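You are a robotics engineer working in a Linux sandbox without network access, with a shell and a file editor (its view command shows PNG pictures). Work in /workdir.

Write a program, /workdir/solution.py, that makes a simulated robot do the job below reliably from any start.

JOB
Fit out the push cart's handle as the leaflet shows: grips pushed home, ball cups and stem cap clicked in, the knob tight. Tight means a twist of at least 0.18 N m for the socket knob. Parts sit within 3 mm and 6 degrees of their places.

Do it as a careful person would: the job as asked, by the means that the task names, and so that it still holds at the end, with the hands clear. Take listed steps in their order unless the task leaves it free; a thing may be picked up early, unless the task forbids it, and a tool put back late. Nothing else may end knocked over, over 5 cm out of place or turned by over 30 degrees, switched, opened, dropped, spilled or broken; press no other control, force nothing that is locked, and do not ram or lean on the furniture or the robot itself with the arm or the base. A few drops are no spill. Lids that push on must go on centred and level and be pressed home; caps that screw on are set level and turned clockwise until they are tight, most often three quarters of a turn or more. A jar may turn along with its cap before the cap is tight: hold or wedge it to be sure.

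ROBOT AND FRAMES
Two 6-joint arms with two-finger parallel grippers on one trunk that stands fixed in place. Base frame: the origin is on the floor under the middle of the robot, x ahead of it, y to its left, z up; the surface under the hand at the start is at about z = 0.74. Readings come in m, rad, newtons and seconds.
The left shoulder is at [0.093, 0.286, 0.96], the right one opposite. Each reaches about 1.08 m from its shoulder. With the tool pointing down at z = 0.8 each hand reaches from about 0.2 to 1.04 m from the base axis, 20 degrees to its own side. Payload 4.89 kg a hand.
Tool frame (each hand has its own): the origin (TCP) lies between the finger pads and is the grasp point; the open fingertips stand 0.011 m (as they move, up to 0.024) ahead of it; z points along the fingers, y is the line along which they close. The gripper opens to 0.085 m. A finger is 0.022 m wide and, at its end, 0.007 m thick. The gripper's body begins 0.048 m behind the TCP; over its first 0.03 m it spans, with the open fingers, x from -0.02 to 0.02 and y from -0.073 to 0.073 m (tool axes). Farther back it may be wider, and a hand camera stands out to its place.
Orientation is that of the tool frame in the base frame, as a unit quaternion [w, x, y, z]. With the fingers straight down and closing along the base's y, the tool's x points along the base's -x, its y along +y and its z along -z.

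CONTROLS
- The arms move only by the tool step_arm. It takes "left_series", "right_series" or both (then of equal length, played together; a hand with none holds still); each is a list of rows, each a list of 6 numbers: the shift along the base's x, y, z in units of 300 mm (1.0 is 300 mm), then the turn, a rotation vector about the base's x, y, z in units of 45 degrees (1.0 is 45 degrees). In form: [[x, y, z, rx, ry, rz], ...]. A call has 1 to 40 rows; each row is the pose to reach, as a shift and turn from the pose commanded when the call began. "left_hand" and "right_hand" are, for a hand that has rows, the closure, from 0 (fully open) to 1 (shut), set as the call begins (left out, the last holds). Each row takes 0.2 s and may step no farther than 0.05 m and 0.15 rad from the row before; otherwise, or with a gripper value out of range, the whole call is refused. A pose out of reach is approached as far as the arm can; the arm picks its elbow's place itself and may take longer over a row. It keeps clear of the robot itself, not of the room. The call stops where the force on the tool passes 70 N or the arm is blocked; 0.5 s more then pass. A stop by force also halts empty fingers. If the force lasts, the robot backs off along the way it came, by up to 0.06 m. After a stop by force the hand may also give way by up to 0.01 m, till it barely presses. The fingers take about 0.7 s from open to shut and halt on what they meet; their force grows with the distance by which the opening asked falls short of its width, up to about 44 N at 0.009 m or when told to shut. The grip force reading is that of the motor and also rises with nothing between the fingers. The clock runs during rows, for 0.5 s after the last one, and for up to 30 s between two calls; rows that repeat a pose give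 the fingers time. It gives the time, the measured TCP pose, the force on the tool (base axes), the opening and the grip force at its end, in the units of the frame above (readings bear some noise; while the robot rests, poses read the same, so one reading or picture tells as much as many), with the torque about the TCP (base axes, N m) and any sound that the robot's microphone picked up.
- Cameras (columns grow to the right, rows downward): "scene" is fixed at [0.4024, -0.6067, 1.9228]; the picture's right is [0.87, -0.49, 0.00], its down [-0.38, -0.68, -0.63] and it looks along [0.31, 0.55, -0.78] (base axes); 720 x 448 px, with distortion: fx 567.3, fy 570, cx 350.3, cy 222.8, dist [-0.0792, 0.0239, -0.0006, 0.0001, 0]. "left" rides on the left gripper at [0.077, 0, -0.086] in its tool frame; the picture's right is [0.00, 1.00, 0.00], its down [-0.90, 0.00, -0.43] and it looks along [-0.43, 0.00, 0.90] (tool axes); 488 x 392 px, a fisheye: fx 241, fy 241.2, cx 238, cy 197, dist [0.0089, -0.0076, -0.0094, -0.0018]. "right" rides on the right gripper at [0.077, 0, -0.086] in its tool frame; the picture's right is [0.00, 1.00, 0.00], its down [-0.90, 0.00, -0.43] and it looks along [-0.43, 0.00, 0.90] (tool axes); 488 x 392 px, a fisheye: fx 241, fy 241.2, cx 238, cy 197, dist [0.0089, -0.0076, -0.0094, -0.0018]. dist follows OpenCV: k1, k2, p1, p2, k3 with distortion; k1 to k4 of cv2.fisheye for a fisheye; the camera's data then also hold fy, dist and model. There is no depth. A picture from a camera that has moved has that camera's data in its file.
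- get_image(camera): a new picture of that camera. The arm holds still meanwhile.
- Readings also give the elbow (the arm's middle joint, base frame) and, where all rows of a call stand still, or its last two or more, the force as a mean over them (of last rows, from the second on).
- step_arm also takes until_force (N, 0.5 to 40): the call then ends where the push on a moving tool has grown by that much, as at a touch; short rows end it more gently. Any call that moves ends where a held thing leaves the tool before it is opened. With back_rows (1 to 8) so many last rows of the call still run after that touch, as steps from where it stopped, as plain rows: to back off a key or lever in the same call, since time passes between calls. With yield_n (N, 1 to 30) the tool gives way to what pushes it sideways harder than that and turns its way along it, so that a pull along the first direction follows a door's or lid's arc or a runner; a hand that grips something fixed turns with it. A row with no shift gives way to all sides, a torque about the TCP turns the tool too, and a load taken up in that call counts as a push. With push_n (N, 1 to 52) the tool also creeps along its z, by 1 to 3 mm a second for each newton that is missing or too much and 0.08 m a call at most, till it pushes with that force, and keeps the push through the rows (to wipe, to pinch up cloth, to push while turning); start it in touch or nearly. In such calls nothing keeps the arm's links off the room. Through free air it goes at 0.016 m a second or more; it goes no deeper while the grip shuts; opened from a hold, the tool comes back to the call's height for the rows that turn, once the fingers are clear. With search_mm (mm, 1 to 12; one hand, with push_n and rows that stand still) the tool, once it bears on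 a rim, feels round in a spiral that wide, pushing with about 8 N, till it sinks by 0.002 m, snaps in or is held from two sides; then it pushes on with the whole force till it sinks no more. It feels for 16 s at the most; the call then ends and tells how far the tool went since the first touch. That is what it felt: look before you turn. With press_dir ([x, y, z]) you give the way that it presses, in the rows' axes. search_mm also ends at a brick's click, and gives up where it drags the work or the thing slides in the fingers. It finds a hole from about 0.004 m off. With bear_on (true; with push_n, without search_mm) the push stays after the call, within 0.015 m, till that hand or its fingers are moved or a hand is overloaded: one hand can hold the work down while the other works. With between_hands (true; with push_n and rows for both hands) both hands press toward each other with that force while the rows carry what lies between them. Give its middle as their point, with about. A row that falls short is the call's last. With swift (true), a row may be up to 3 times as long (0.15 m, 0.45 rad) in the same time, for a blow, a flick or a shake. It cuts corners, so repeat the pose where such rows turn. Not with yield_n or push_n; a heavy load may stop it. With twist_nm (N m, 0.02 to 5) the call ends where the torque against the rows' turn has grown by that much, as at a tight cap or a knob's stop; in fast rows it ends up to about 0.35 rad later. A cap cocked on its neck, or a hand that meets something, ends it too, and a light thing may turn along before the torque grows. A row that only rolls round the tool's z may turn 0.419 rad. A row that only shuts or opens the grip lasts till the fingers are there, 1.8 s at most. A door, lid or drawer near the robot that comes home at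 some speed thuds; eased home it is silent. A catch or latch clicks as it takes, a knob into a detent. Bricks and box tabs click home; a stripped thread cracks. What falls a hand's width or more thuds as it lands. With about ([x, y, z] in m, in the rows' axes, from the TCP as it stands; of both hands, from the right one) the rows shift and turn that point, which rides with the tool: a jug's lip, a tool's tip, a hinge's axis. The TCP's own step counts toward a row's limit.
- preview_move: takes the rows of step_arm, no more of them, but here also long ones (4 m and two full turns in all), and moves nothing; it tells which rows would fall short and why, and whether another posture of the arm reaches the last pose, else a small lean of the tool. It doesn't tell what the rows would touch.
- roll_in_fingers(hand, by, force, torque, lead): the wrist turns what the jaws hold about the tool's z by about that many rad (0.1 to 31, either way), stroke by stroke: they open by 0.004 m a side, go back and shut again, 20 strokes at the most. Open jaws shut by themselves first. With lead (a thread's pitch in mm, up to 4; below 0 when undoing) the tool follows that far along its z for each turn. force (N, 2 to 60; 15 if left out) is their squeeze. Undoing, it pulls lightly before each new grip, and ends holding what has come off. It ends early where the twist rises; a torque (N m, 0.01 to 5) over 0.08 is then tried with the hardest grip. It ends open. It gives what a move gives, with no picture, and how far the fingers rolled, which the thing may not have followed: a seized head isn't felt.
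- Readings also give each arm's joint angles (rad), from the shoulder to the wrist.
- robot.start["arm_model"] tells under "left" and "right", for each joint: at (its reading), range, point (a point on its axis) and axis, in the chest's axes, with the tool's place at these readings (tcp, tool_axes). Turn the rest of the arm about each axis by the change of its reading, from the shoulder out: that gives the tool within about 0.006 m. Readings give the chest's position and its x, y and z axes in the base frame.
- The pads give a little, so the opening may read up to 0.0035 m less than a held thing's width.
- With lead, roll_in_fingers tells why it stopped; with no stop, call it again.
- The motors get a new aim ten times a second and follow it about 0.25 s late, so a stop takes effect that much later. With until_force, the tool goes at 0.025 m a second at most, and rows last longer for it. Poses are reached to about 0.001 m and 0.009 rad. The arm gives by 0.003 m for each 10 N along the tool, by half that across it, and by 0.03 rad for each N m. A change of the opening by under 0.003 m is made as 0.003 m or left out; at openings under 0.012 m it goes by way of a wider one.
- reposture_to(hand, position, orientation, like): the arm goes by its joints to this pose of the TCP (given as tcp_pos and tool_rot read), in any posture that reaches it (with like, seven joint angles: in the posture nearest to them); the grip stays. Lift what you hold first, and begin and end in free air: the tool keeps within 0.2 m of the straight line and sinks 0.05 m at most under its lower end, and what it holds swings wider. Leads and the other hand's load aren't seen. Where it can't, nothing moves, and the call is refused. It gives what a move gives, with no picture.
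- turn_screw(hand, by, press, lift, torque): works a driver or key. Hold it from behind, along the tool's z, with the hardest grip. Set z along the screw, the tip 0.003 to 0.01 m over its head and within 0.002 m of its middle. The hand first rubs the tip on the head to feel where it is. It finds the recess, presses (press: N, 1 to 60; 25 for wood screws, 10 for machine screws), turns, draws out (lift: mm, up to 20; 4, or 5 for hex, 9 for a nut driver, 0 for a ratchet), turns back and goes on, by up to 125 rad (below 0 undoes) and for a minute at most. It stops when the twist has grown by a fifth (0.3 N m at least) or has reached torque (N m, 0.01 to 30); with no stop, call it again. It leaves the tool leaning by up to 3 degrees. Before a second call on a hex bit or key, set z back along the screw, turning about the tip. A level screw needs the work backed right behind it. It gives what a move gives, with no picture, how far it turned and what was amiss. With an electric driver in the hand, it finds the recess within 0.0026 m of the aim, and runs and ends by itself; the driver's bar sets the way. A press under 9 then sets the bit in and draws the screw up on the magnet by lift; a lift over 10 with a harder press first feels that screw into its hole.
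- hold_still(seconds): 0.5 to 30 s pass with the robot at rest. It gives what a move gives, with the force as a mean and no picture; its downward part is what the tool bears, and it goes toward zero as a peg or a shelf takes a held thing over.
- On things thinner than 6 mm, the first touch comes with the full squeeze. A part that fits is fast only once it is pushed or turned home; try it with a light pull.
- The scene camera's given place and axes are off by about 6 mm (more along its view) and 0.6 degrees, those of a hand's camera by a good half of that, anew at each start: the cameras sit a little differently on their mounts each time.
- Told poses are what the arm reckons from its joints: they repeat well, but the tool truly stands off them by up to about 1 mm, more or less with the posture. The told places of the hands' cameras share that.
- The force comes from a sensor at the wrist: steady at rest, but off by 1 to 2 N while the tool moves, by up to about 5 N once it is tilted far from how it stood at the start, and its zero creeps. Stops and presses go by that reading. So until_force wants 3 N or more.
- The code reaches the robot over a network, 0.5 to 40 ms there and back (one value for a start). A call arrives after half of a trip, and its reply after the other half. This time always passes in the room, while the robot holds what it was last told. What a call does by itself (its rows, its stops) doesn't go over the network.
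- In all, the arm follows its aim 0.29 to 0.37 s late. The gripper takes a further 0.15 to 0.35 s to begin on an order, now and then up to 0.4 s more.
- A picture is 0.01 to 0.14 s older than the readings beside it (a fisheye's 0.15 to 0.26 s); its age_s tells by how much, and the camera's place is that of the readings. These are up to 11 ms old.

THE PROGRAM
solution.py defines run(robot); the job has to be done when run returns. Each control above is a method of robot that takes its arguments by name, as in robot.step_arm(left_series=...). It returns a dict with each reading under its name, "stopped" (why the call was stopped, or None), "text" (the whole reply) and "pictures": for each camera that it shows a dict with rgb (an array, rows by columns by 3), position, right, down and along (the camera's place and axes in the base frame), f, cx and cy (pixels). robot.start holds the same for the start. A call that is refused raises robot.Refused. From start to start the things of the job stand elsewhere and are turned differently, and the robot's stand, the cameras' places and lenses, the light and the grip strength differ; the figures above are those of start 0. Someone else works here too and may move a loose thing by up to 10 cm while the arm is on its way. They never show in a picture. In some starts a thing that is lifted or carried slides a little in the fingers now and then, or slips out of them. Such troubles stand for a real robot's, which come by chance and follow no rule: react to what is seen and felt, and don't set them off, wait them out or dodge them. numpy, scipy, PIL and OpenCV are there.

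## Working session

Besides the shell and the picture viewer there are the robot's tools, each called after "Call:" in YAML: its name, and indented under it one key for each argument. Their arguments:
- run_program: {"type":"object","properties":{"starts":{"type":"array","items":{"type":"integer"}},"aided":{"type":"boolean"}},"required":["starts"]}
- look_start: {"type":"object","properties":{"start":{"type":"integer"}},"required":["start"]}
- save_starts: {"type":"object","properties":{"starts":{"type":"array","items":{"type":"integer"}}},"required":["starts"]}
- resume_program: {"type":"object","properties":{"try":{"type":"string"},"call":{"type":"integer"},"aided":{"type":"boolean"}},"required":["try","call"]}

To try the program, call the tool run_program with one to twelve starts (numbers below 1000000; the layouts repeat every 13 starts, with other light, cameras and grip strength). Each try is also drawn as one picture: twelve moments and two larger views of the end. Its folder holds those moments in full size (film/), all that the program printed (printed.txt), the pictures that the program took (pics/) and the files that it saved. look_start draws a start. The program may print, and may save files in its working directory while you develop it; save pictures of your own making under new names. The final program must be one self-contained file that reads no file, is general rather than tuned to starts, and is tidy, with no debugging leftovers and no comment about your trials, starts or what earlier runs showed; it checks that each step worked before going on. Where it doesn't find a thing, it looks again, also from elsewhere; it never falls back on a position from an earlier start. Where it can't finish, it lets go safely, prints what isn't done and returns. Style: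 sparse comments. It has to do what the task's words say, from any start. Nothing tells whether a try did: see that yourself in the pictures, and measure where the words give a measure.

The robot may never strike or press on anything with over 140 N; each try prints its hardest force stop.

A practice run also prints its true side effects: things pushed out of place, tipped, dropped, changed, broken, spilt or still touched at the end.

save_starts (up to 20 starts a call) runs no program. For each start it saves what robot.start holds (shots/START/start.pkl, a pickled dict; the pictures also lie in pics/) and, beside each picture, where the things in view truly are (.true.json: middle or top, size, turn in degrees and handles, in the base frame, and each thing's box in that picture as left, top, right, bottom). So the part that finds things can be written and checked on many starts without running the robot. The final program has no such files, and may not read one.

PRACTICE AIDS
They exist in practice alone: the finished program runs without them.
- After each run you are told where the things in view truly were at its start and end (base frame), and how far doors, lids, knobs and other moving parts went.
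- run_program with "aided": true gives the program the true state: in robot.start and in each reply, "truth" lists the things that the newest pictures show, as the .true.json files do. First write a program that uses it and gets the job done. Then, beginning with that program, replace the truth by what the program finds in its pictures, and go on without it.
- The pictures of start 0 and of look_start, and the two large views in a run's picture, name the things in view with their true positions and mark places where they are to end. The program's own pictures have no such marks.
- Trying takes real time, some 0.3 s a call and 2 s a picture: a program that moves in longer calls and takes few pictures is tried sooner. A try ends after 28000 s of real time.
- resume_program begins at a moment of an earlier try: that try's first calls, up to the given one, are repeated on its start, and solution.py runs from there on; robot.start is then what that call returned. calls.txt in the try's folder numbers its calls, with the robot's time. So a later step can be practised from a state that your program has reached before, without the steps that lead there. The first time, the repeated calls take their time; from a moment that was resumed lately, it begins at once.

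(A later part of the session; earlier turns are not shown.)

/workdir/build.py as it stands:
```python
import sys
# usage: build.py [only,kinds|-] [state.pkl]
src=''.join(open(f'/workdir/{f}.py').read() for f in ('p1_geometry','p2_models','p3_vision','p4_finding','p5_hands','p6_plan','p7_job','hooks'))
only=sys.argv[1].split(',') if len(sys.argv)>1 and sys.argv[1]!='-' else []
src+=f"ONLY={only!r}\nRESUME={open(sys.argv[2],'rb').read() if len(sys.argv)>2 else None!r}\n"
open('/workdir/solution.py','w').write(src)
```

Call:
run_program:
  starts: [4,6,8,9,10,11,12,13,14,15,18,20]
  aided: true

```text
start 4: the program ran to its end; ended at 740 s after 407 calls; force stops 0; side effects: none; picture: runs/012_start4/film.png
truly, at the start (base frame, m): foam grip middle [0.69, 0.152, 0.756], turned -102.0 degrees; foam grip middle [0.678, 0.016, 0.756], turned -70.0 degrees; golf ball middle [0.964, 0.406, 0.77], turned -93.0 degrees; golf ball middle [0.961, 0.348, 0.77], turned -93.0 degrees; golf ball middle [0.957, 0.29, 0.77], turned -93.0 degrees; golf tee middle [0.93, -0.172, 0.772], turned -104.0 degrees; golf tee middle [0.921, -0.207, 0.772], turned -104.0 degrees; golf tee middle [0.913, -0.242, 0.772], turned -104.0 degrees; score pencil middle [0.903, -0.276, 0.789], turned -104.0 degrees; club brush middle [0.938, -0.13, 0.793], turned -104.0 degrees; console lid middle [0.775, 0.419, 0.752], turned -92.0 degrees; drink holder middle [0.68, 0.426, 0.768], turned -92.0 degrees; umbrella socket middle [0.805, -0.16, 0.758], turned -80.0 degrees; umbrella tube middle [0.75, -0.261, 0.795], turned -61.0 degrees; stem cap middle [0.735, 0.309, 0.747], turned -73.0 degrees; ball cup middle [0.759, 0.532, 0.751], turned -92.0 degrees
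truly, at the end (base frame, m): foam grip middle [0.69, 0.152, 0.756], turned -102.0 degrees; foam grip middle [0.753, 0.196, 0.791], turned -90.0 degrees; golf ball middle [0.809, 0.09, 0.817], turned -155.0 degrees; golf ball middle [0.809, 0.03, 0.817], turned 177.0 degrees; golf ball middle [0.809, 0.15, 0.817], turned -140.0 degrees; golf tee middle [0.87, 0.078, 0.795], turned -103.0 degrees; golf tee middle [0.869, 0.051, 0.795], turned -58.0 degrees; golf tee middle [0.869, 0.023, 0.795], turned 12.0 degrees; score pencil middle [0.869, -0.006, 0.812], turned -99.0 degrees; club brush middle [0.805, -0.007, 0.816], turned 152.0 degrees; console lid middle [0.866, 0.145, 0.795], turned 90.0 degrees; drink holder middle [0.855, 0.251, 0.77], turned -90.0 degrees; umbrella socket middle [0.855, -0.07, 0.808], turned -89.0 degrees; umbrella tube middle [0.855, -0.093, 0.857], turned -46.0 degrees; stem cap middle [0.755, 0.09, 0.817], turned -103.0 degrees; ball cup middle [0.809, 0.03, 0.791], turned -120.0 degrees

start 6: the program ran to its end; ended at 812 s after 432 calls; force stops 0; side effects: none; picture: runs/012_start6/film.png
truly, at the start (base frame, m): foam grip middle [0.68, 0.146, 0.756], turned -105.0 degrees; foam grip middle [0.686, -0.011, 0.756], turned -103.0 degrees; golf ball middle [0.934, 0.48, 0.77], turned -70.0 degrees; golf ball middle [0.953, 0.425, 0.77], turned -70.0 degrees; golf ball middle [0.973, 0.37, 0.77], turned -70.0 degrees; golf tee middle [0.938, -0.192, 0.772], turned -97.0 degrees; golf tee middle [0.934, -0.228, 0.772], turned -97.0 degrees; golf tee middle [0.929, -0.264, 0.772], turned -97.0 degrees; score pencil middle [0.924, -0.299, 0.789], turned -97.0 degrees; club brush middle [0.942, -0.15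, 0.793], turned -97.0 degrees; console lid middle [0.774, 0.444, 0.752], turned -101.0 degrees; drink holder middle [0.671, 0.444, 0.768], turned -89.0 degrees; umbrella socket middle [0.861, -0.228, 0.758], turned -90.0 degrees; umbrella tube middle [0.746, -0.197, 0.795], turned -127.0 degrees; stem cap middle [0.707, 0.24, 0.747], turned -91.0 degrees; ball cup middle [0.854, 0.509, 0.751], turned -106.0 degrees
truly, at the end (base frame, m): foam grip middle [0.753, 0.196, 0.791], turned 90.0 degrees; foam grip middle [0.753, -0.016, 0.791], turned -90.0 degrees; golf ball middle [0.809, 0.09, 0.817], turned -55.0 degrees; golf ball middle [0.809, 0.03, 0.817], turned -86.0 degrees; golf ball middle [0.809, 0.15, 0.817], turned -115.0 degrees; golf tee middle [0.87, 0.077, 0.795], turned -112.0 degrees; golf tee middle [0.869, 0.051, 0.795], turned -68.0 degrees; golf tee middle [0.868, 0.022, 0.795], turned 22.0 degrees; score pencil middle [0.869, -0.007, 0.812], turned -83.0 degrees; club brush middle [0.805, -0.006, 0.816], turned -22.0 degrees; console lid middle [0.866, 0.145, 0.795], turned 90.0 degrees; drink holder middle [0.855, 0.251, 0.77], turned -90.0 degrees; umbrella socket middle [0.855, -0.07, 0.808], turned -90.0 degrees; umbrella tube middle [0.855, -0.095, 0.857], turned -112.0 degrees; stem cap middle [0.755, 0.09, 0.817], turned -106.0 degrees; ball cup middle [0.809, 0.03, 0.791], turned -135.0 degrees

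start 8: the program ran to its end; ended at 563 s after 300 calls; force stops 0; side effects: none; picture: runs/012_start8/film.png
truly, at the start (base frame, m): foam grip middle [0.797, 0.275, 0.756], turned -74.0 degrees; foam grip middle [0.681, 0.034, 0.756], turned -69.0 degrees; golf ball middle [0.911, 0.479, 0.77], turned -87.0 degrees; golf ball middle [0.915, 0.421, 0.77], turned -87.0 degrees; golf ball middle [0.918, 0.363, 0.77], turned -87.0 degrees; golf tee middle [0.923, -0.163, 0.772], turned -82.0 degrees; golf tee middle [0.928, -0.199, 0.772], turned -82.0 degrees; golf tee middle [0.933, -0.234, 0.772], turned -82.0 degrees; score pencil middle [0.937, -0.269, 0.789], turned -82.0 degrees; club brush middle [0.915, -0.121, 0.793], turned -82.0 degrees; console lid middle [0.781, 0.416, 0.752], turned -92.0 degrees; drink holder middle [0.673, 0.413, 0.768], turned -97.0 degrees; umbrella socket middle [0.821, -0.229, 0.758], turned -66.0 degrees; umbrella tube middle [0.694, -0.245, 0.795], turned -75.0 degrees; stem cap middle [0.689, 0.193, 0.747], turned -64.0 degrees; ball cup middle [0.807, 0.507, 0.751], turned -98.0 degrees
truly, at the end (base frame, m): foam grip middle [0.753, 0.196, 0.791], turned -90.0 degrees; foam grip middle [0.753, -0.016, 0.791], turned 90.0 degrees; golf ball middle [0.809, 0.09, 0.817], turned -162.0 degrees; golf ball middle [0.809, 0.03, 0.817], turned -176.0 degrees; golf ball middle [0.809, 0.15, 0.817], turned -132.0 degrees; golf tee middle [0.87, 0.077, 0.795], turned -113.0 degrees; golf tee middle [0.87, 0.051, 0.795], turned 23.0 degrees; golf tee middle [0.869, 0.023, 0.795], turned 22.0 degrees; score pencil middle [0.869, -0.006, 0.812], turned -65.0 degrees; club brush middle [0.805,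 -0.006, 0.816], turned -22.0 degrees; console lid middle [0.866, 0.144, 0.795], turned 89.0 degrees; drink holder middle [0.855, 0.251, 0.77], turned -90.0 degrees; umbrella socket middle [0.855, -0.071, 0.808], turned -89.0 degrees; umbrella tube middle [0.856, -0.094, 0.857], turned -60.0 degrees; stem cap middle [0.755, 0.09, 0.817], turned -61.0 degrees; ball cup middle [0.809, 0.03, 0.791], turned -127.0 degrees

start 9: the program ran to its end; ended at 819 s after 415 calls; force stops 0; side effects: none; picture: runs/012_start9/film.png
truly, at the start (base frame, m): foam grip middle [0.688, 0.171, 0.756], turned -97.0 degrees; foam grip middle [0.68, 0.021, 0.756], turned -64.0 degrees; golf ball middle [1.004, 0.427, 0.77], turned -127.0 degrees; golf ball middle [0.969, 0.38, 0.77], turned -127.0 degrees; golf ball middle [0.934, 0.334, 0.77], turned -127.0 degrees; golf tee middle [0.921, -0.202, 0.772], turned -87.0 degrees; golf tee middle [0.922, -0.238, 0.772], turned -87.0 degrees; golf tee middle [0.924, -0.274, 0.772], turned -87.0 degrees; score pencil middle [0.925, -0.309, 0.789], turned -87.0 degrees; club brush middle [0.917, -0.159, 0.793], turned -87.0 degrees; console lid middle [0.777, 0.407, 0.752], turned -100.0 degrees; drink holder middle [0.685, 0.402, 0.768], turned -90.0 degrees; umbrella socket middle [0.772, -0.133, 0.758], turned -73.0 degrees; umbrella tube middle [0.758, -0.295, 0.795], turned -112.0 degrees; stem cap middle [0.686, 0.304, 0.747], turned -60.0 degrees; ball cup middle [0.844, 0.507, 0.751], turned -83.0 degrees
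truly, at the end (base frame, m): foam grip middle [0.688, 0.171, 0.756], turned -97.0 degrees; foam grip middle [0.753, 0.196, 0.791], turned -90.0 degrees; golf ball middle [0.809, 0.09, 0.817], turned -157.0 degrees; golf ball middle [0.809, 0.03, 0.817], turned 172.0 degrees; golf ball middle [0.809, 0.15, 0.817], turned -172.0 degrees; golf tee middle [0.87, 0.077, 0.795], turned -102.0 degrees; golf tee middle [0.869, 0.051, 0.795], turned 16.0 degrees; golf tee middle [0.869, 0.021, 0.795], turned 34.0 degrees; score pencil middle [0.869, -0.006, 0.812], turned -56.0 degrees; club brush middle [0.805, -0.007, 0.816], turned -17.0 degrees; console lid middle [0.866, 0.145, 0.795], turned 90.0 degrees; drink holder middle [0.855, 0.251, 0.77], turned -90.0 degrees; umbrella socket middle [0.855, -0.071, 0.808], turned -90.0 degrees; umbrella tube middle [0.855, -0.094, 0.857], turned -97.0 degrees; stem cap middle [0.755, 0.09, 0.817], turned -120.0 degrees; ball cup middle [0.809, 0.03, 0.791], turned -155.0 degrees

start 10: the program ran to its end; ended at 839 s after 439 calls; force stops 0; side effects: none; picture: runs/012_start10/film.png
truly, at the start (base frame, m): foam grip middle [0.694, 0.141, 0.756], turned -95.0 degrees; foam grip middle [0.674, -0.051, 0.756], turned -84.0 degrees; golf ball middle [1.001, 0.413, 0.77], turned -86.0 degrees; golf ball middle [1.006, 0.355, 0.77], turned -86.0 degrees; golf ball middle [1.01, 0.297, 0.77], turned -86.0 degrees; golf tee middle [0.945, -0.194, 0.772], turned -85.0 degrees; golf tee middle [0.948, -0.23, 0.772], turned -85.0 degrees; golf tee middle [0.952, -0.266, 0.772], turned -85.0 degrees; score pencil middle [0.954, -0.301, 0.789], turned -84.0 degrees; club brush middle [0.94, -0.152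, 0.793], turned -84.0 degrees; console lid middle [0.729, 0.459, 0.752], turned -121.0 degrees; drink holder middle [0.738, 0.32, 0.768], turned -88.0 degrees; umbrella socket middle [0.846, -0.273, 0.758], turned -63.0 degrees; umbrella tube middle [0.758, -0.144, 0.795], turned -57.0 degrees; stem cap middle [0.655, 0.323, 0.747], turned -86.0 degrees; ball cup middle [0.928, 0.469, 0.751], turned -129.0 degrees
truly, at the end (base frame, m): foam grip middle [0.694, 0.141, 0.756], turned -95.0 degrees; foam grip middle [0.753, -0.016, 0.791], turned -90.0 degrees; golf ball middle [0.809, 0.09, 0.817], turned -55.0 degrees; golf ball middle [0.809, 0.03, 0.817], turned -89.0 degrees; golf ball middle [0.809, 0.15, 0.817], turned -131.0 degrees; golf tee middle [0.87, 0.078, 0.795], turned -99.0 degrees; golf tee middle [0.869, 0.05, 0.795], turned -54.0 degrees; golf tee middle [0.869, 0.021, 0.795], turned 6.0 degrees; score pencil middle [0.869, -0.007, 0.812], turned -69.0 degrees; club brush middle [0.805, -0.007, 0.816], turned -12.0 degrees; console lid middle [0.866, 0.145, 0.795], turned 90.0 degrees; drink holder middle [0.855, 0.251, 0.77], turned -90.0 degrees; umbrella socket middle [0.855, -0.071, 0.808], turned -90.0 degrees; umbrella tube middle [0.855, -0.094, 0.857], turned -57.0 degrees; stem cap middle [0.755, 0.09, 0.817], turned -100.0 degrees; ball cup middle [0.809, 0.03, 0.791], turned -159.0 degrees

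start 11: the program ran to its end; ended at 949 s after 490 calls; force stops 0; side effects: none; picture: runs/012_start11/film.png
truly, at the start (base frame, m): foam grip middle [0.676, 0.186, 0.756], turned -99.0 degrees; foam grip middle [0.667, -0.012, 0.756], turned -81.0 degrees; golf ball middle [0.948, 0.471, 0.77], turned -85.0 degrees; golf ball middle [0.953, 0.413, 0.77], turned -85.0 degrees; golf ball middle [0.958, 0.355, 0.77], turned -85.0 degrees; golf tee middle [0.943, -0.164, 0.772], turned -100.0 degrees; golf tee middle [0.937, -0.2, 0.772], turned -100.0 degrees; golf tee middle [0.931, -0.235, 0.772], turned -100.0 degrees; score pencil middle [0.924, -0.27, 0.789], turned -100.0 degrees; club brush middle [0.949, -0.122, 0.793], turned -100.0 degrees; console lid middle [0.737, 0.337, 0.752], turned -87.0 degrees; drink holder middle [0.673, 0.458, 0.768], turned -71.0 degrees; umbrella socket middle [0.8, -0.227, 0.758], turned -109.0 degrees; umbrella tube middle [0.721, -0.156, 0.795], turned -91.0 degrees; stem cap middle [0.676, 0.311, 0.747], turned -91.0 degrees; ball cup middle [0.85, 0.524, 0.751], turned -110.0 degrees
truly, at the end (base frame, m): foam grip middle [0.753, 0.196, 0.791], turned -90.0 degrees; foam grip middle [0.753, -0.016, 0.791], turned -90.0 degrees; golf ball middle [0.809, 0.09, 0.817], turned -133.0 degrees; golf ball middle [0.809, 0.03, 0.817], turned 169.0 degrees; golf ball middle [0.809, 0.15, 0.817], turned -131.0 degrees; golf tee middle [0.87, 0.078, 0.795], turned -99.0 degrees; golf tee middle [0.869, 0.05, 0.795], turned -54.0 degrees; golf tee middle [0.87, 0.023, 0.795], turned 19.0 degrees; score pencil middle [0.869, -0.006, 0.812], turned -99.0 degrees; club brush middle [0.805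, -0.006, 0.816], turned -25.0 degrees; console lid middle [0.865, 0.145, 0.795], turned 90.0 degrees; drink holder middle [0.855, 0.251, 0.77], turned -90.0 degrees; umbrella socket middle [0.854, -0.071, 0.808], turned -93.0 degrees; umbrella tube middle [0.853, -0.095, 0.857], turned -89.0 degrees; stem cap middle [0.755, 0.09, 0.817], turned -106.0 degrees; ball cup middle [0.809, 0.03, 0.791], turned -140.0 degrees

start 12: the program ran to its end; ended at 828 s after 425 calls; force stops 0; side effects: none; picture: runs/012_start12/film.png
truly, at the start (base frame, m): foam grip middle [0.679, 0.166, 0.756], turned -111.0 degrees; foam grip middle [0.705, 0.0, 0.756], turned -80.0 degrees; golf ball middle [0.95, 0.485, 0.77], turned -94.0 degrees; golf ball middle [0.946, 0.427, 0.77], turned -94.0 degrees; golf ball middle [0.942, 0.369, 0.77], turned -94.0 degrees; golf tee middle [0.915, -0.084, 0.772], turned -81.0 degrees; golf tee middle [0.921, -0.119, 0.772], turned -81.0 degrees; golf tee middle [0.926, -0.155, 0.772], turned -81.0 degrees; score pencil middle [0.93, -0.19, 0.789], turned -81.0 degrees; club brush middle [0.907, -0.042, 0.793], turned -81.0 degrees; console lid middle [0.717, 0.46, 0.752], turned -90.0 degrees; drink holder middle [0.749, 0.322, 0.768], turned -86.0 degrees; umbrella socket middle [0.834, -0.244, 0.758], turned -99.0 degrees; umbrella tube middle [0.734, -0.269, 0.795], turned -121.0 degrees; stem cap middle [0.673, 0.325, 0.747], turned -77.0 degrees; ball cup middle [0.8, 0.543, 0.751], turned -57.0 degrees
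truly, at the end (base frame, m): foam grip middle [0.753, 0.196, 0.791], turned 90.0 degrees; foam grip middle [0.705, 0.0, 0.756], turned -80.0 degrees; golf ball middle [0.809, 0.09, 0.817], turned -153.0 degrees; golf ball middle [0.809, 0.03, 0.817], turned 176.0 degrees; golf ball middle [0.809, 0.15, 0.817], turned -139.0 degrees; golf tee middle [0.869, 0.079, 0.795], turned -111.0 degrees; golf tee middle [0.869, 0.049, 0.795], turned -4.0 degrees; golf tee middle [0.869, 0.023, 0.795], turned 23.0 degrees; score pencil middle [0.869, -0.007, 0.812], turned -56.0 degrees; club brush middle [0.805, -0.006, 0.816], turned -126.0 degrees; console lid middle [0.866, 0.144, 0.795], turned 90.0 degrees; drink holder middle [0.855, 0.251, 0.77], turned -90.0 degrees; umbrella socket middle [0.855, -0.07, 0.808], turned -91.0 degrees; umbrella tube middle [0.855, -0.094, 0.857], turned -107.0 degrees; stem cap middle [0.755, 0.09, 0.817], turned -91.0 degrees; ball cup middle [0.809, 0.03, 0.791], turned -88.0 degrees

start 13: the program ran to its end; ended at 809 s after 428 calls; force stops 0; side effects: none; picture: runs/012_start13/film.png
truly, at the start (base frame, m): foam grip middle [0.72, 0.267, 0.756], turned -89.0 degrees; foam grip middle [0.665, 0.103, 0.756], turned -57.0 degrees; golf ball middle [0.942, 0.435, 0.77], turned -86.0 degrees; golf ball middle [0.946, 0.377, 0.77], turned -86.0 degrees; golf ball middle [0.95, 0.319, 0.77], turned -86.0 degrees; golf tee middle [0.938, -0.14, 0.772], turned -65.0 degrees; golf tee middle [0.954, -0.172, 0.772], turned -65.0 degrees; golf tee middle [0.969, -0.205, 0.772], turned -65.0 degrees; score pencil middle [0.982, -0.237, 0.789], turned -65.0 degrees; club brush middle [0.919, -0.102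, 0.793], turned -65.0 degrees; console lid middle [0.772, 0.462, 0.752], turned -93.0 degrees; drink holder middle [0.67, 0.393, 0.768], turned -78.0 degrees; umbrella socket middle [0.838, -0.156, 0.758], turned -116.0 degrees; umbrella tube middle [0.746, -0.277, 0.795], turned -98.0 degrees; stem cap middle [0.658, 0.238, 0.747], turned -56.0 degrees; ball cup middle [0.908, 0.513, 0.751], turned -106.0 degrees
truly, at the end (base frame, m): foam grip middle [0.753, 0.196, 0.791], turned -90.0 degrees; foam grip middle [0.753, -0.017, 0.791], turned 90.0 degrees; golf ball middle [0.809, 0.09, 0.817], turned -146.0 degrees; golf ball middle [0.809, 0.03, 0.817], turned -86.0 degrees; golf ball middle [0.809, 0.15, 0.817], turned -131.0 degrees; golf tee middle [0.87, 0.077, 0.795], turned -111.0 degrees; golf tee middle [0.87, 0.051, 0.795], turned 24.0 degrees; golf tee middle [0.869, 0.023, 0.795], turned 25.0 degrees; score pencil middle [0.869, -0.006, 0.812], turned -56.0 degrees; club brush middle [0.805, -0.006, 0.816], turned 10.0 degrees; console lid middle [0.866, 0.144, 0.795], turned 90.0 degrees; drink holder middle [0.855, 0.251, 0.77], turned -90.0 degrees; umbrella socket middle [0.854, -0.07, 0.808], turned -92.0 degrees; umbrella tube middle [0.854, -0.094, 0.857], turned -83.0 degrees; stem cap middle [0.755, 0.09, 0.817], turned -69.0 degrees; ball cup middle [0.809, 0.03, 0.791], turned -135.0 degrees

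start 14: the program ran to its end; ended at 1581 s after 774 calls; force stops 0; side effects: none; picture: runs/012_start14/film.png
truly, at the start (base frame, m): foam grip middle [0.685, 0.16, 0.756], turned -99.0 degrees; foam grip middle [0.664, -0.038, 0.756], turned -60.0 degrees; golf ball middle [0.92, 0.521, 0.77], turned -89.0 degrees; golf ball middle [0.921, 0.463, 0.77], turned -89.0 degrees; golf ball middle [0.922, 0.405, 0.77], turned -89.0 degrees; golf tee middle [0.969, -0.256, 0.772], turned -114.0 degrees; golf tee middle [0.954, -0.289, 0.772], turned -114.0 degrees; score pencil middle [0.939, -0.321, 0.789], turned -114.0 degrees; club brush middle [1.0, -0.184, 0.793], turned -114.0 degrees; console lid middle [0.772, 0.395, 0.752], turned -89.0 degrees; drink holder middle [0.657, 0.427, 0.768], turned -89.0 degrees; umbrella socket middle [0.86, -0.166, 0.758], turned -111.0 degrees; umbrella tube middle [0.774, -0.138, 0.795], turned -87.0 degrees; stem cap middle [0.657, 0.261, 0.747], turned -83.0 degrees; ball cup middle [0.77, 0.492, 0.751], turned -54.0 degrees; ball cup middle [0.842, 0.43, 0.751], turned -85.0 degrees
truly, at the end (base frame, m): foam grip middle [0.753, 0.196, 0.791], turned 90.0 degrees; foam grip middle [0.753, -0.016, 0.791], turned -90.0 degrees; golf ball middle [0.866, 0.129, 0.789], turned -149.0 degrees; golf ball middle [0.809, 0.03, 0.817], turned 179.0 degrees; golf ball middle [0.809, 0.15, 0.817], turned -151.0 degrees; golf tee middle [0.87, 0.078, 0.795], turned -98.0 degrees; golf tee middle [0.869, 0.051, 0.795], turned -69.0 degrees; golf tee middle [0.869, 0.022, 0.795], turned 0.0 degrees; score pencil middle [0.869, -0.006, 0.812], turned -97.0 degrees; club brush middle [0.805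, -0.006, 0.816], turned -40.0 degrees; console lid middle [0.787, 0.388, 0.752], turned -90.0 degrees; drink holder middle [0.855, 0.251, 0.77], turned -90.0 degrees; umbrella socket middle [0.855, -0.071, 0.808], turned -89.0 degrees; umbrella tube middle [0.855, -0.095, 0.857], turned -87.0 degrees; stem cap middle [0.755, 0.09, 0.817], turned -97.0 degrees; ball cup middle [0.809, 0.03, 0.791], turned -84.0 degrees

start 15: the program ran to its end; ended at 860 s after 448 calls; force stops 0; side effects: none; picture: runs/012_start15/film.png
truly, at the start (base frame, m): foam grip middle [0.659, 0.149, 0.756], turned -90.0 degrees; foam grip middle [0.701, -0.045, 0.756], turned -68.0 degrees; golf ball middle [1.005, 0.506, 0.77], turned -124.0 degrees; golf ball middle [0.972, 0.459, 0.77], turned -124.0 degrees; golf ball middle [0.939, 0.411, 0.77], turned -124.0 degrees; golf tee middle [0.913, -0.153, 0.772], turned -87.0 degrees; golf tee middle [0.915, -0.189, 0.772], turned -87.0 degrees; golf tee middle [0.916, -0.225, 0.772], turned -87.0 degrees; score pencil middle [0.917, -0.261, 0.789], turned -87.0 degrees; club brush middle [0.909, -0.111, 0.793], turned -87.0 degrees; console lid middle [0.709, 0.476, 0.752], turned -74.0 degrees; drink holder middle [0.756, 0.323, 0.768], turned -65.0 degrees; umbrella socket middle [0.824, -0.211, 0.758], turned -75.0 degrees; umbrella tube middle [0.734, -0.228, 0.795], turned -70.0 degrees; stem cap middle [0.718, 0.22, 0.747], turned -65.0 degrees; ball cup middle [0.803, 0.51, 0.751], turned -120.0 degrees
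truly, at the end (base frame, m): foam grip middle [0.753, 0.196, 0.791], turned -90.0 degrees; foam grip middle [0.753, -0.016, 0.791], turned 90.0 degrees; golf ball middle [0.809, 0.09, 0.817], turned -155.0 degrees; golf ball middle [0.809, 0.03, 0.817], turned 175.0 degrees; golf ball middle [0.809, 0.15, 0.817], turned 176.0 degrees; golf tee middle [0.869, 0.078, 0.795], turned -102.0 degrees; golf tee middle [0.869, 0.049, 0.795], turned 16.0 degrees; golf tee middle [0.869, 0.021, 0.795], turned 16.0 degrees; score pencil middle [0.869, -0.006, 0.812], turned -71.0 degrees; club brush middle [0.805, -0.006, 0.816], turned -12.0 degrees; console lid middle [0.866, 0.144, 0.795], turned 90.0 degrees; drink holder middle [0.855, 0.251, 0.77], turned -90.0 degrees; umbrella socket middle [0.855, -0.071, 0.808], turned -90.0 degrees; umbrella tube middle [0.855, -0.094, 0.857], turned -54.0 degrees; stem cap middle [0.755, 0.09, 0.817], turned -83.0 degrees; ball cup middle [0.809, 0.03, 0.791], turned -149.0 degrees

start 18: the program ran to its end; ended at 770 s after 435 calls; force stops 0; side effects: none; picture: runs/012_start18/film.png
truly, at the start (base frame, m): foam grip middle [0.79, 0.268, 0.756], turned -81.0 degrees; foam grip middle [0.663, 0.036, 0.756], turned -119.0 degrees; golf ball middle [0.915, 0.417, 0.77], turned -90.0 degrees; golf ball middle [0.915, 0.359, 0.77], turned -90.0 degrees; golf ball middle [0.915, 0.301, 0.77], turned -90.0 degrees; golf tee middle [0.988, -0.104, 0.772], turned -118.0 degrees; golf tee middle [0.971, -0.136, 0.772], turned -118.0 degrees; golf tee middle [0.954, -0.167, 0.772], turned -118.0 degrees; score pencil middle [0.936, -0.198, 0.789], turned -118.0 degrees; club brush middle [1.007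, -0.066, 0.793], turned -118.0 degrees; console lid middle [0.773, 0.442, 0.752], turned -99.0 degrees; drink holder middle [0.677, 0.441, 0.768], turned -104.0 degrees; umbrella socket middle [0.848, -0.191, 0.758], turned -73.0 degrees; umbrella tube middle [0.7, -0.279, 0.795], turned -84.0 degrees; stem cap middle [0.705, 0.303, 0.747], turned -123.0 degrees; ball cup middle [0.87, 0.492, 0.751], turned -61.0 degrees
truly, at the end (base frame, m): foam grip middle [0.753, 0.196, 0.791], turned -90.0 degrees; foam grip middle [0.753, -0.016, 0.791], turned -90.0 degrees; golf ball middle [0.809, 0.09, 0.817], turned -148.0 degrees; golf ball middle [0.809, 0.03, 0.817], turned 179.0 degrees; golf ball middle [0.809, 0.15, 0.817], turned -135.0 degrees; golf tee middle [0.868, 0.077, 0.795], turned -144.0 degrees; golf tee middle [0.868, 0.049, 0.795], turned -99.0 degrees; golf tee middle [0.868, 0.022, 0.795], turned -66.0 degrees; score pencil middle [0.869, -0.006, 0.812], turned -96.0 degrees; club brush middle [0.805, -0.007, 0.816], turned -73.0 degrees; console lid middle [0.866, 0.145, 0.795], turned 90.0 degrees; drink holder middle [0.855, 0.251, 0.77], turned -90.0 degrees; umbrella socket middle [0.855, -0.07, 0.808], turned -90.0 degrees; umbrella tube middle [0.855, -0.094, 0.857], turned -69.0 degrees; stem cap middle [0.755, 0.09, 0.817], turned -141.0 degrees; ball cup middle [0.809, 0.03, 0.791], turned -91.0 degrees

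start 20: the program ran to its end; ended at 909 s after 490 calls; force stops 0; side effects: none; picture: runs/012_start20/film.png
truly, at the start (base frame, m): foam grip middle [0.64, 0.141, 0.756], turned -83.0 degrees; foam grip middle [0.695, -0.06, 0.756], turned -81.0 degrees; golf ball middle [0.932, 0.476, 0.77], turned -98.0 degrees; golf ball middle [0.923, 0.419, 0.77], turned -98.0 degrees; golf ball middle [0.914, 0.362, 0.77], turned -98.0 degrees; golf tee middle [0.932, -0.126, 0.772], turned -92.0 degrees; golf tee middle [0.931, -0.162, 0.772], turned -92.0 degrees; golf tee middle [0.929, -0.198, 0.772], turned -92.0 degrees; score pencil middle [0.927, -0.233, 0.789], turned -92.0 degrees; club brush middle [0.932, -0.084, 0.793], turned -92.0 degrees; console lid middle [0.76, 0.489, 0.752], turned -84.0 degrees; drink holder middle [0.765, 0.34, 0.768], turned -84.0 degrees; umbrella socket middle [0.852, -0.15, 0.758], turned -93.0 degrees; umbrella tube middle [0.756, -0.159, 0.795], turned -87.0 degrees; stem cap middle [0.657, 0.267, 0.747], turned -75.0 degrees; ball cup middle [0.835, 0.502, 0.751], turned -98.0 degrees
truly, at the end (base frame, m): foam grip middle [0.753, 0.196, 0.791], turned -90.0 degrees; foam grip middle [0.753, -0.017, 0.791], turned -90.0 degrees; golf ball middle [0.809, 0.09, 0.817], turned -158.0 degrees; golf ball middle [0.809, 0.03, 0.817], turned 169.0 degrees; golf ball middle [0.809, 0.15, 0.817], turned -142.0 degrees; golf tee middle [0.87, 0.078, 0.795], turned -112.0 degrees; golf tee middle [0.869, 0.049, 0.795], turned -62.0 degrees; golf tee middle [0.869, 0.021, 0.795], turned 28.0 degrees; score pencil middle [0.869, -0.006, 0.812], turned -54.0 degrees; club brush middle [0.805,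 -0.006, 0.816], turned -17.0 degrees; console lid middle [0.865, 0.145, 0.795], turned 90.0 degrees; drink holder middle [0.855, 0.251, 0.77], turned -90.0 degrees; umbrella socket middle [0.855, -0.071, 0.808], turned -90.0 degrees; umbrella tube middle [0.855, -0.094, 0.857], turned -88.0 degrees; stem cap middle [0.755, 0.09, 0.817], turned -90.0 degrees; ball cup middle [0.809, 0.03, 0.791], turned -127.0 degrees
```

```bash
cd /workdir && ls && wc -l p*.py hooks.py build.py && grep -E "TROUBLE|GAVE|aside|refound|thud|crack|fingertips" runs/012_start*/log.txt | cut -c1-220
```

```text
base.py
build.py
cal.pkl
cal_cam.pkl
cal_tool.pkl
dev.py
fit0.py
geo.py
hooks.py
ov.py
p1_geometry.py
p2_models.py
p3_vision.py
p4_finding.py
p5_hands.py
p6_plan.py
p7_job.py
pics
runs
shots
slides.py
solution.py
start0
t1.py
t10.py
t11.py
t12.py
t13.py
t14.py
t15.py
t16.py
t17.py
t18.py
t2.py
t20.py
t21.py
t22.py
t23.py
t24.py
t3.py
t30.py
t31.py
t32.py
t33.py
t4.py
t5.py
t6.py
t7.py
t8.py
t9.py
v
  177 p1_geometry.py
  136 p2_models.py
  279 p3_vision.py
  163 p4_finding.py
  150 p5_hands.py
  164 p6_plan.py
  415 p7_job.py
   73 hooks.py
    6 build.py
 1563 total
runs/012_start10/log.txt:   > TROUBLE there is no way to move the foam grip aside
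runs/012_start10/log.txt:   > GAVE UP
runs/012_start10/log.txt:   > ===== aside umbrella tube right [0.8547, -0.1734, 0.74] 15.0
runs/012_start10/log.txt:   > TROUBLE the part left the fingers
runs/012_start10/log.txt:   > refound drink holder [0.759, 0.3044, 0.74]
runs/012_start11/log.txt:   > ===== aside umbrella tube right [0.6599, -0.1434, 0.74] 15.0
runs/012_start11/log.txt:   > TROUBLE the drink holder did not go in
runs/012_start12/log.txt:   > ===== aside drink holder left [0.8536, 0.373, 0.74] 15.0
runs/012_start12/log.txt:   > TROUBLE there is no way to move the foam grip aside
runs/012_start12/log.txt:   > GAVE UP
runs/012_start14/log.txt:   > ===== aside umbrella tube right [0.6598, -0.1583, 0.74] 15.0
runs/012_start14/log.txt:   | heard: thud
runs/012_start14/log.txt:   > TROUBLE the part left the fingers
runs/012_start14/log.txt:   > refound ball cup [0.8794, 0.3996, 0.74]
runs/012_start14/log.txt:   > fingertips -0.15011749066795588 0
runs/012_start14/log.txt:   > TROUBLE the golf ball did not go in
runs/012_start14/log.txt:   > TROUBLE the golf ball did not go in
runs/012_start14/log.txt:   > TROUBLE the golf ball did not go in
runs/012_start14/log.txt:   > TROUBLE the golf ball did not go in
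runs/012_start14/log.txt:   > TROUBLE the golf ball did not go in
runs/012_start14/log.txt:   > TROUBLE the left arm did not arrive: it fell short
runs/012_start14/log.txt:   > TROUBLE the left arm did not arrive: it fell short
runs/012_start14/log.txt:   > TROUBLE the left arm did not arrive: it fell short
runs/012_start14/log.txt:   > TROUBLE the left arm did not arrive: it fell short
runs/012_start14/log.txt:   > TROUBLE the left arm did not arrive: it fell short
runs/012_start14/log.txt:   > TROUBLE the left arm did not arrive: it fell short
runs/012_start14/log.txt:   > TROUBLE the left arm did not arrive: it fell short
runs/012_start14/log.txt:   > TROUBLE the left arm did not arrive: it fell short
runs/012_start14/log.txt:   > GAVE UP
runs/012_start15/log.txt:   > ===== aside drink holder left [0.9776, 0.238, 0.74] 15.0
runs/012_start20/log.txt:   > ===== aside drink holder left [0.6586, 0.463, 0.74] 15.0
runs/012_start20/log.txt:   > ===== aside umbrella tube right [0.7797, -0.2483, 0.74] 15.0
runs/012_start20/log.txt:   > TROUBLE the left arm did not arrive: it fell short
runs/012_start20/log.txt:   > refound stem cap [0.7154, 0.2182, 0.74]
runs/012_start20/log.txt:   > TROUBLE the stem cap has moved
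runs/012_start4/log.txt:   > TROUBLE there is no way to move the foam grip aside
runs/012_start4/log.txt:   > GAVE UP
runs/012_start8/log.txt:   > TROUBLE there is no way to move the knob aside
runs/012_start8/log.txt:   > GAVE UP
runs/012_start8/log.txt:   > TROUBLE there is no way to move the knob aside
runs/012_start8/log.txt:   > GAVE UP
runs/012_start9/log.txt:   > TROUBLE there is no way to move the foam grip aside
runs/012_start9/log.txt:   > GAVE UP
```

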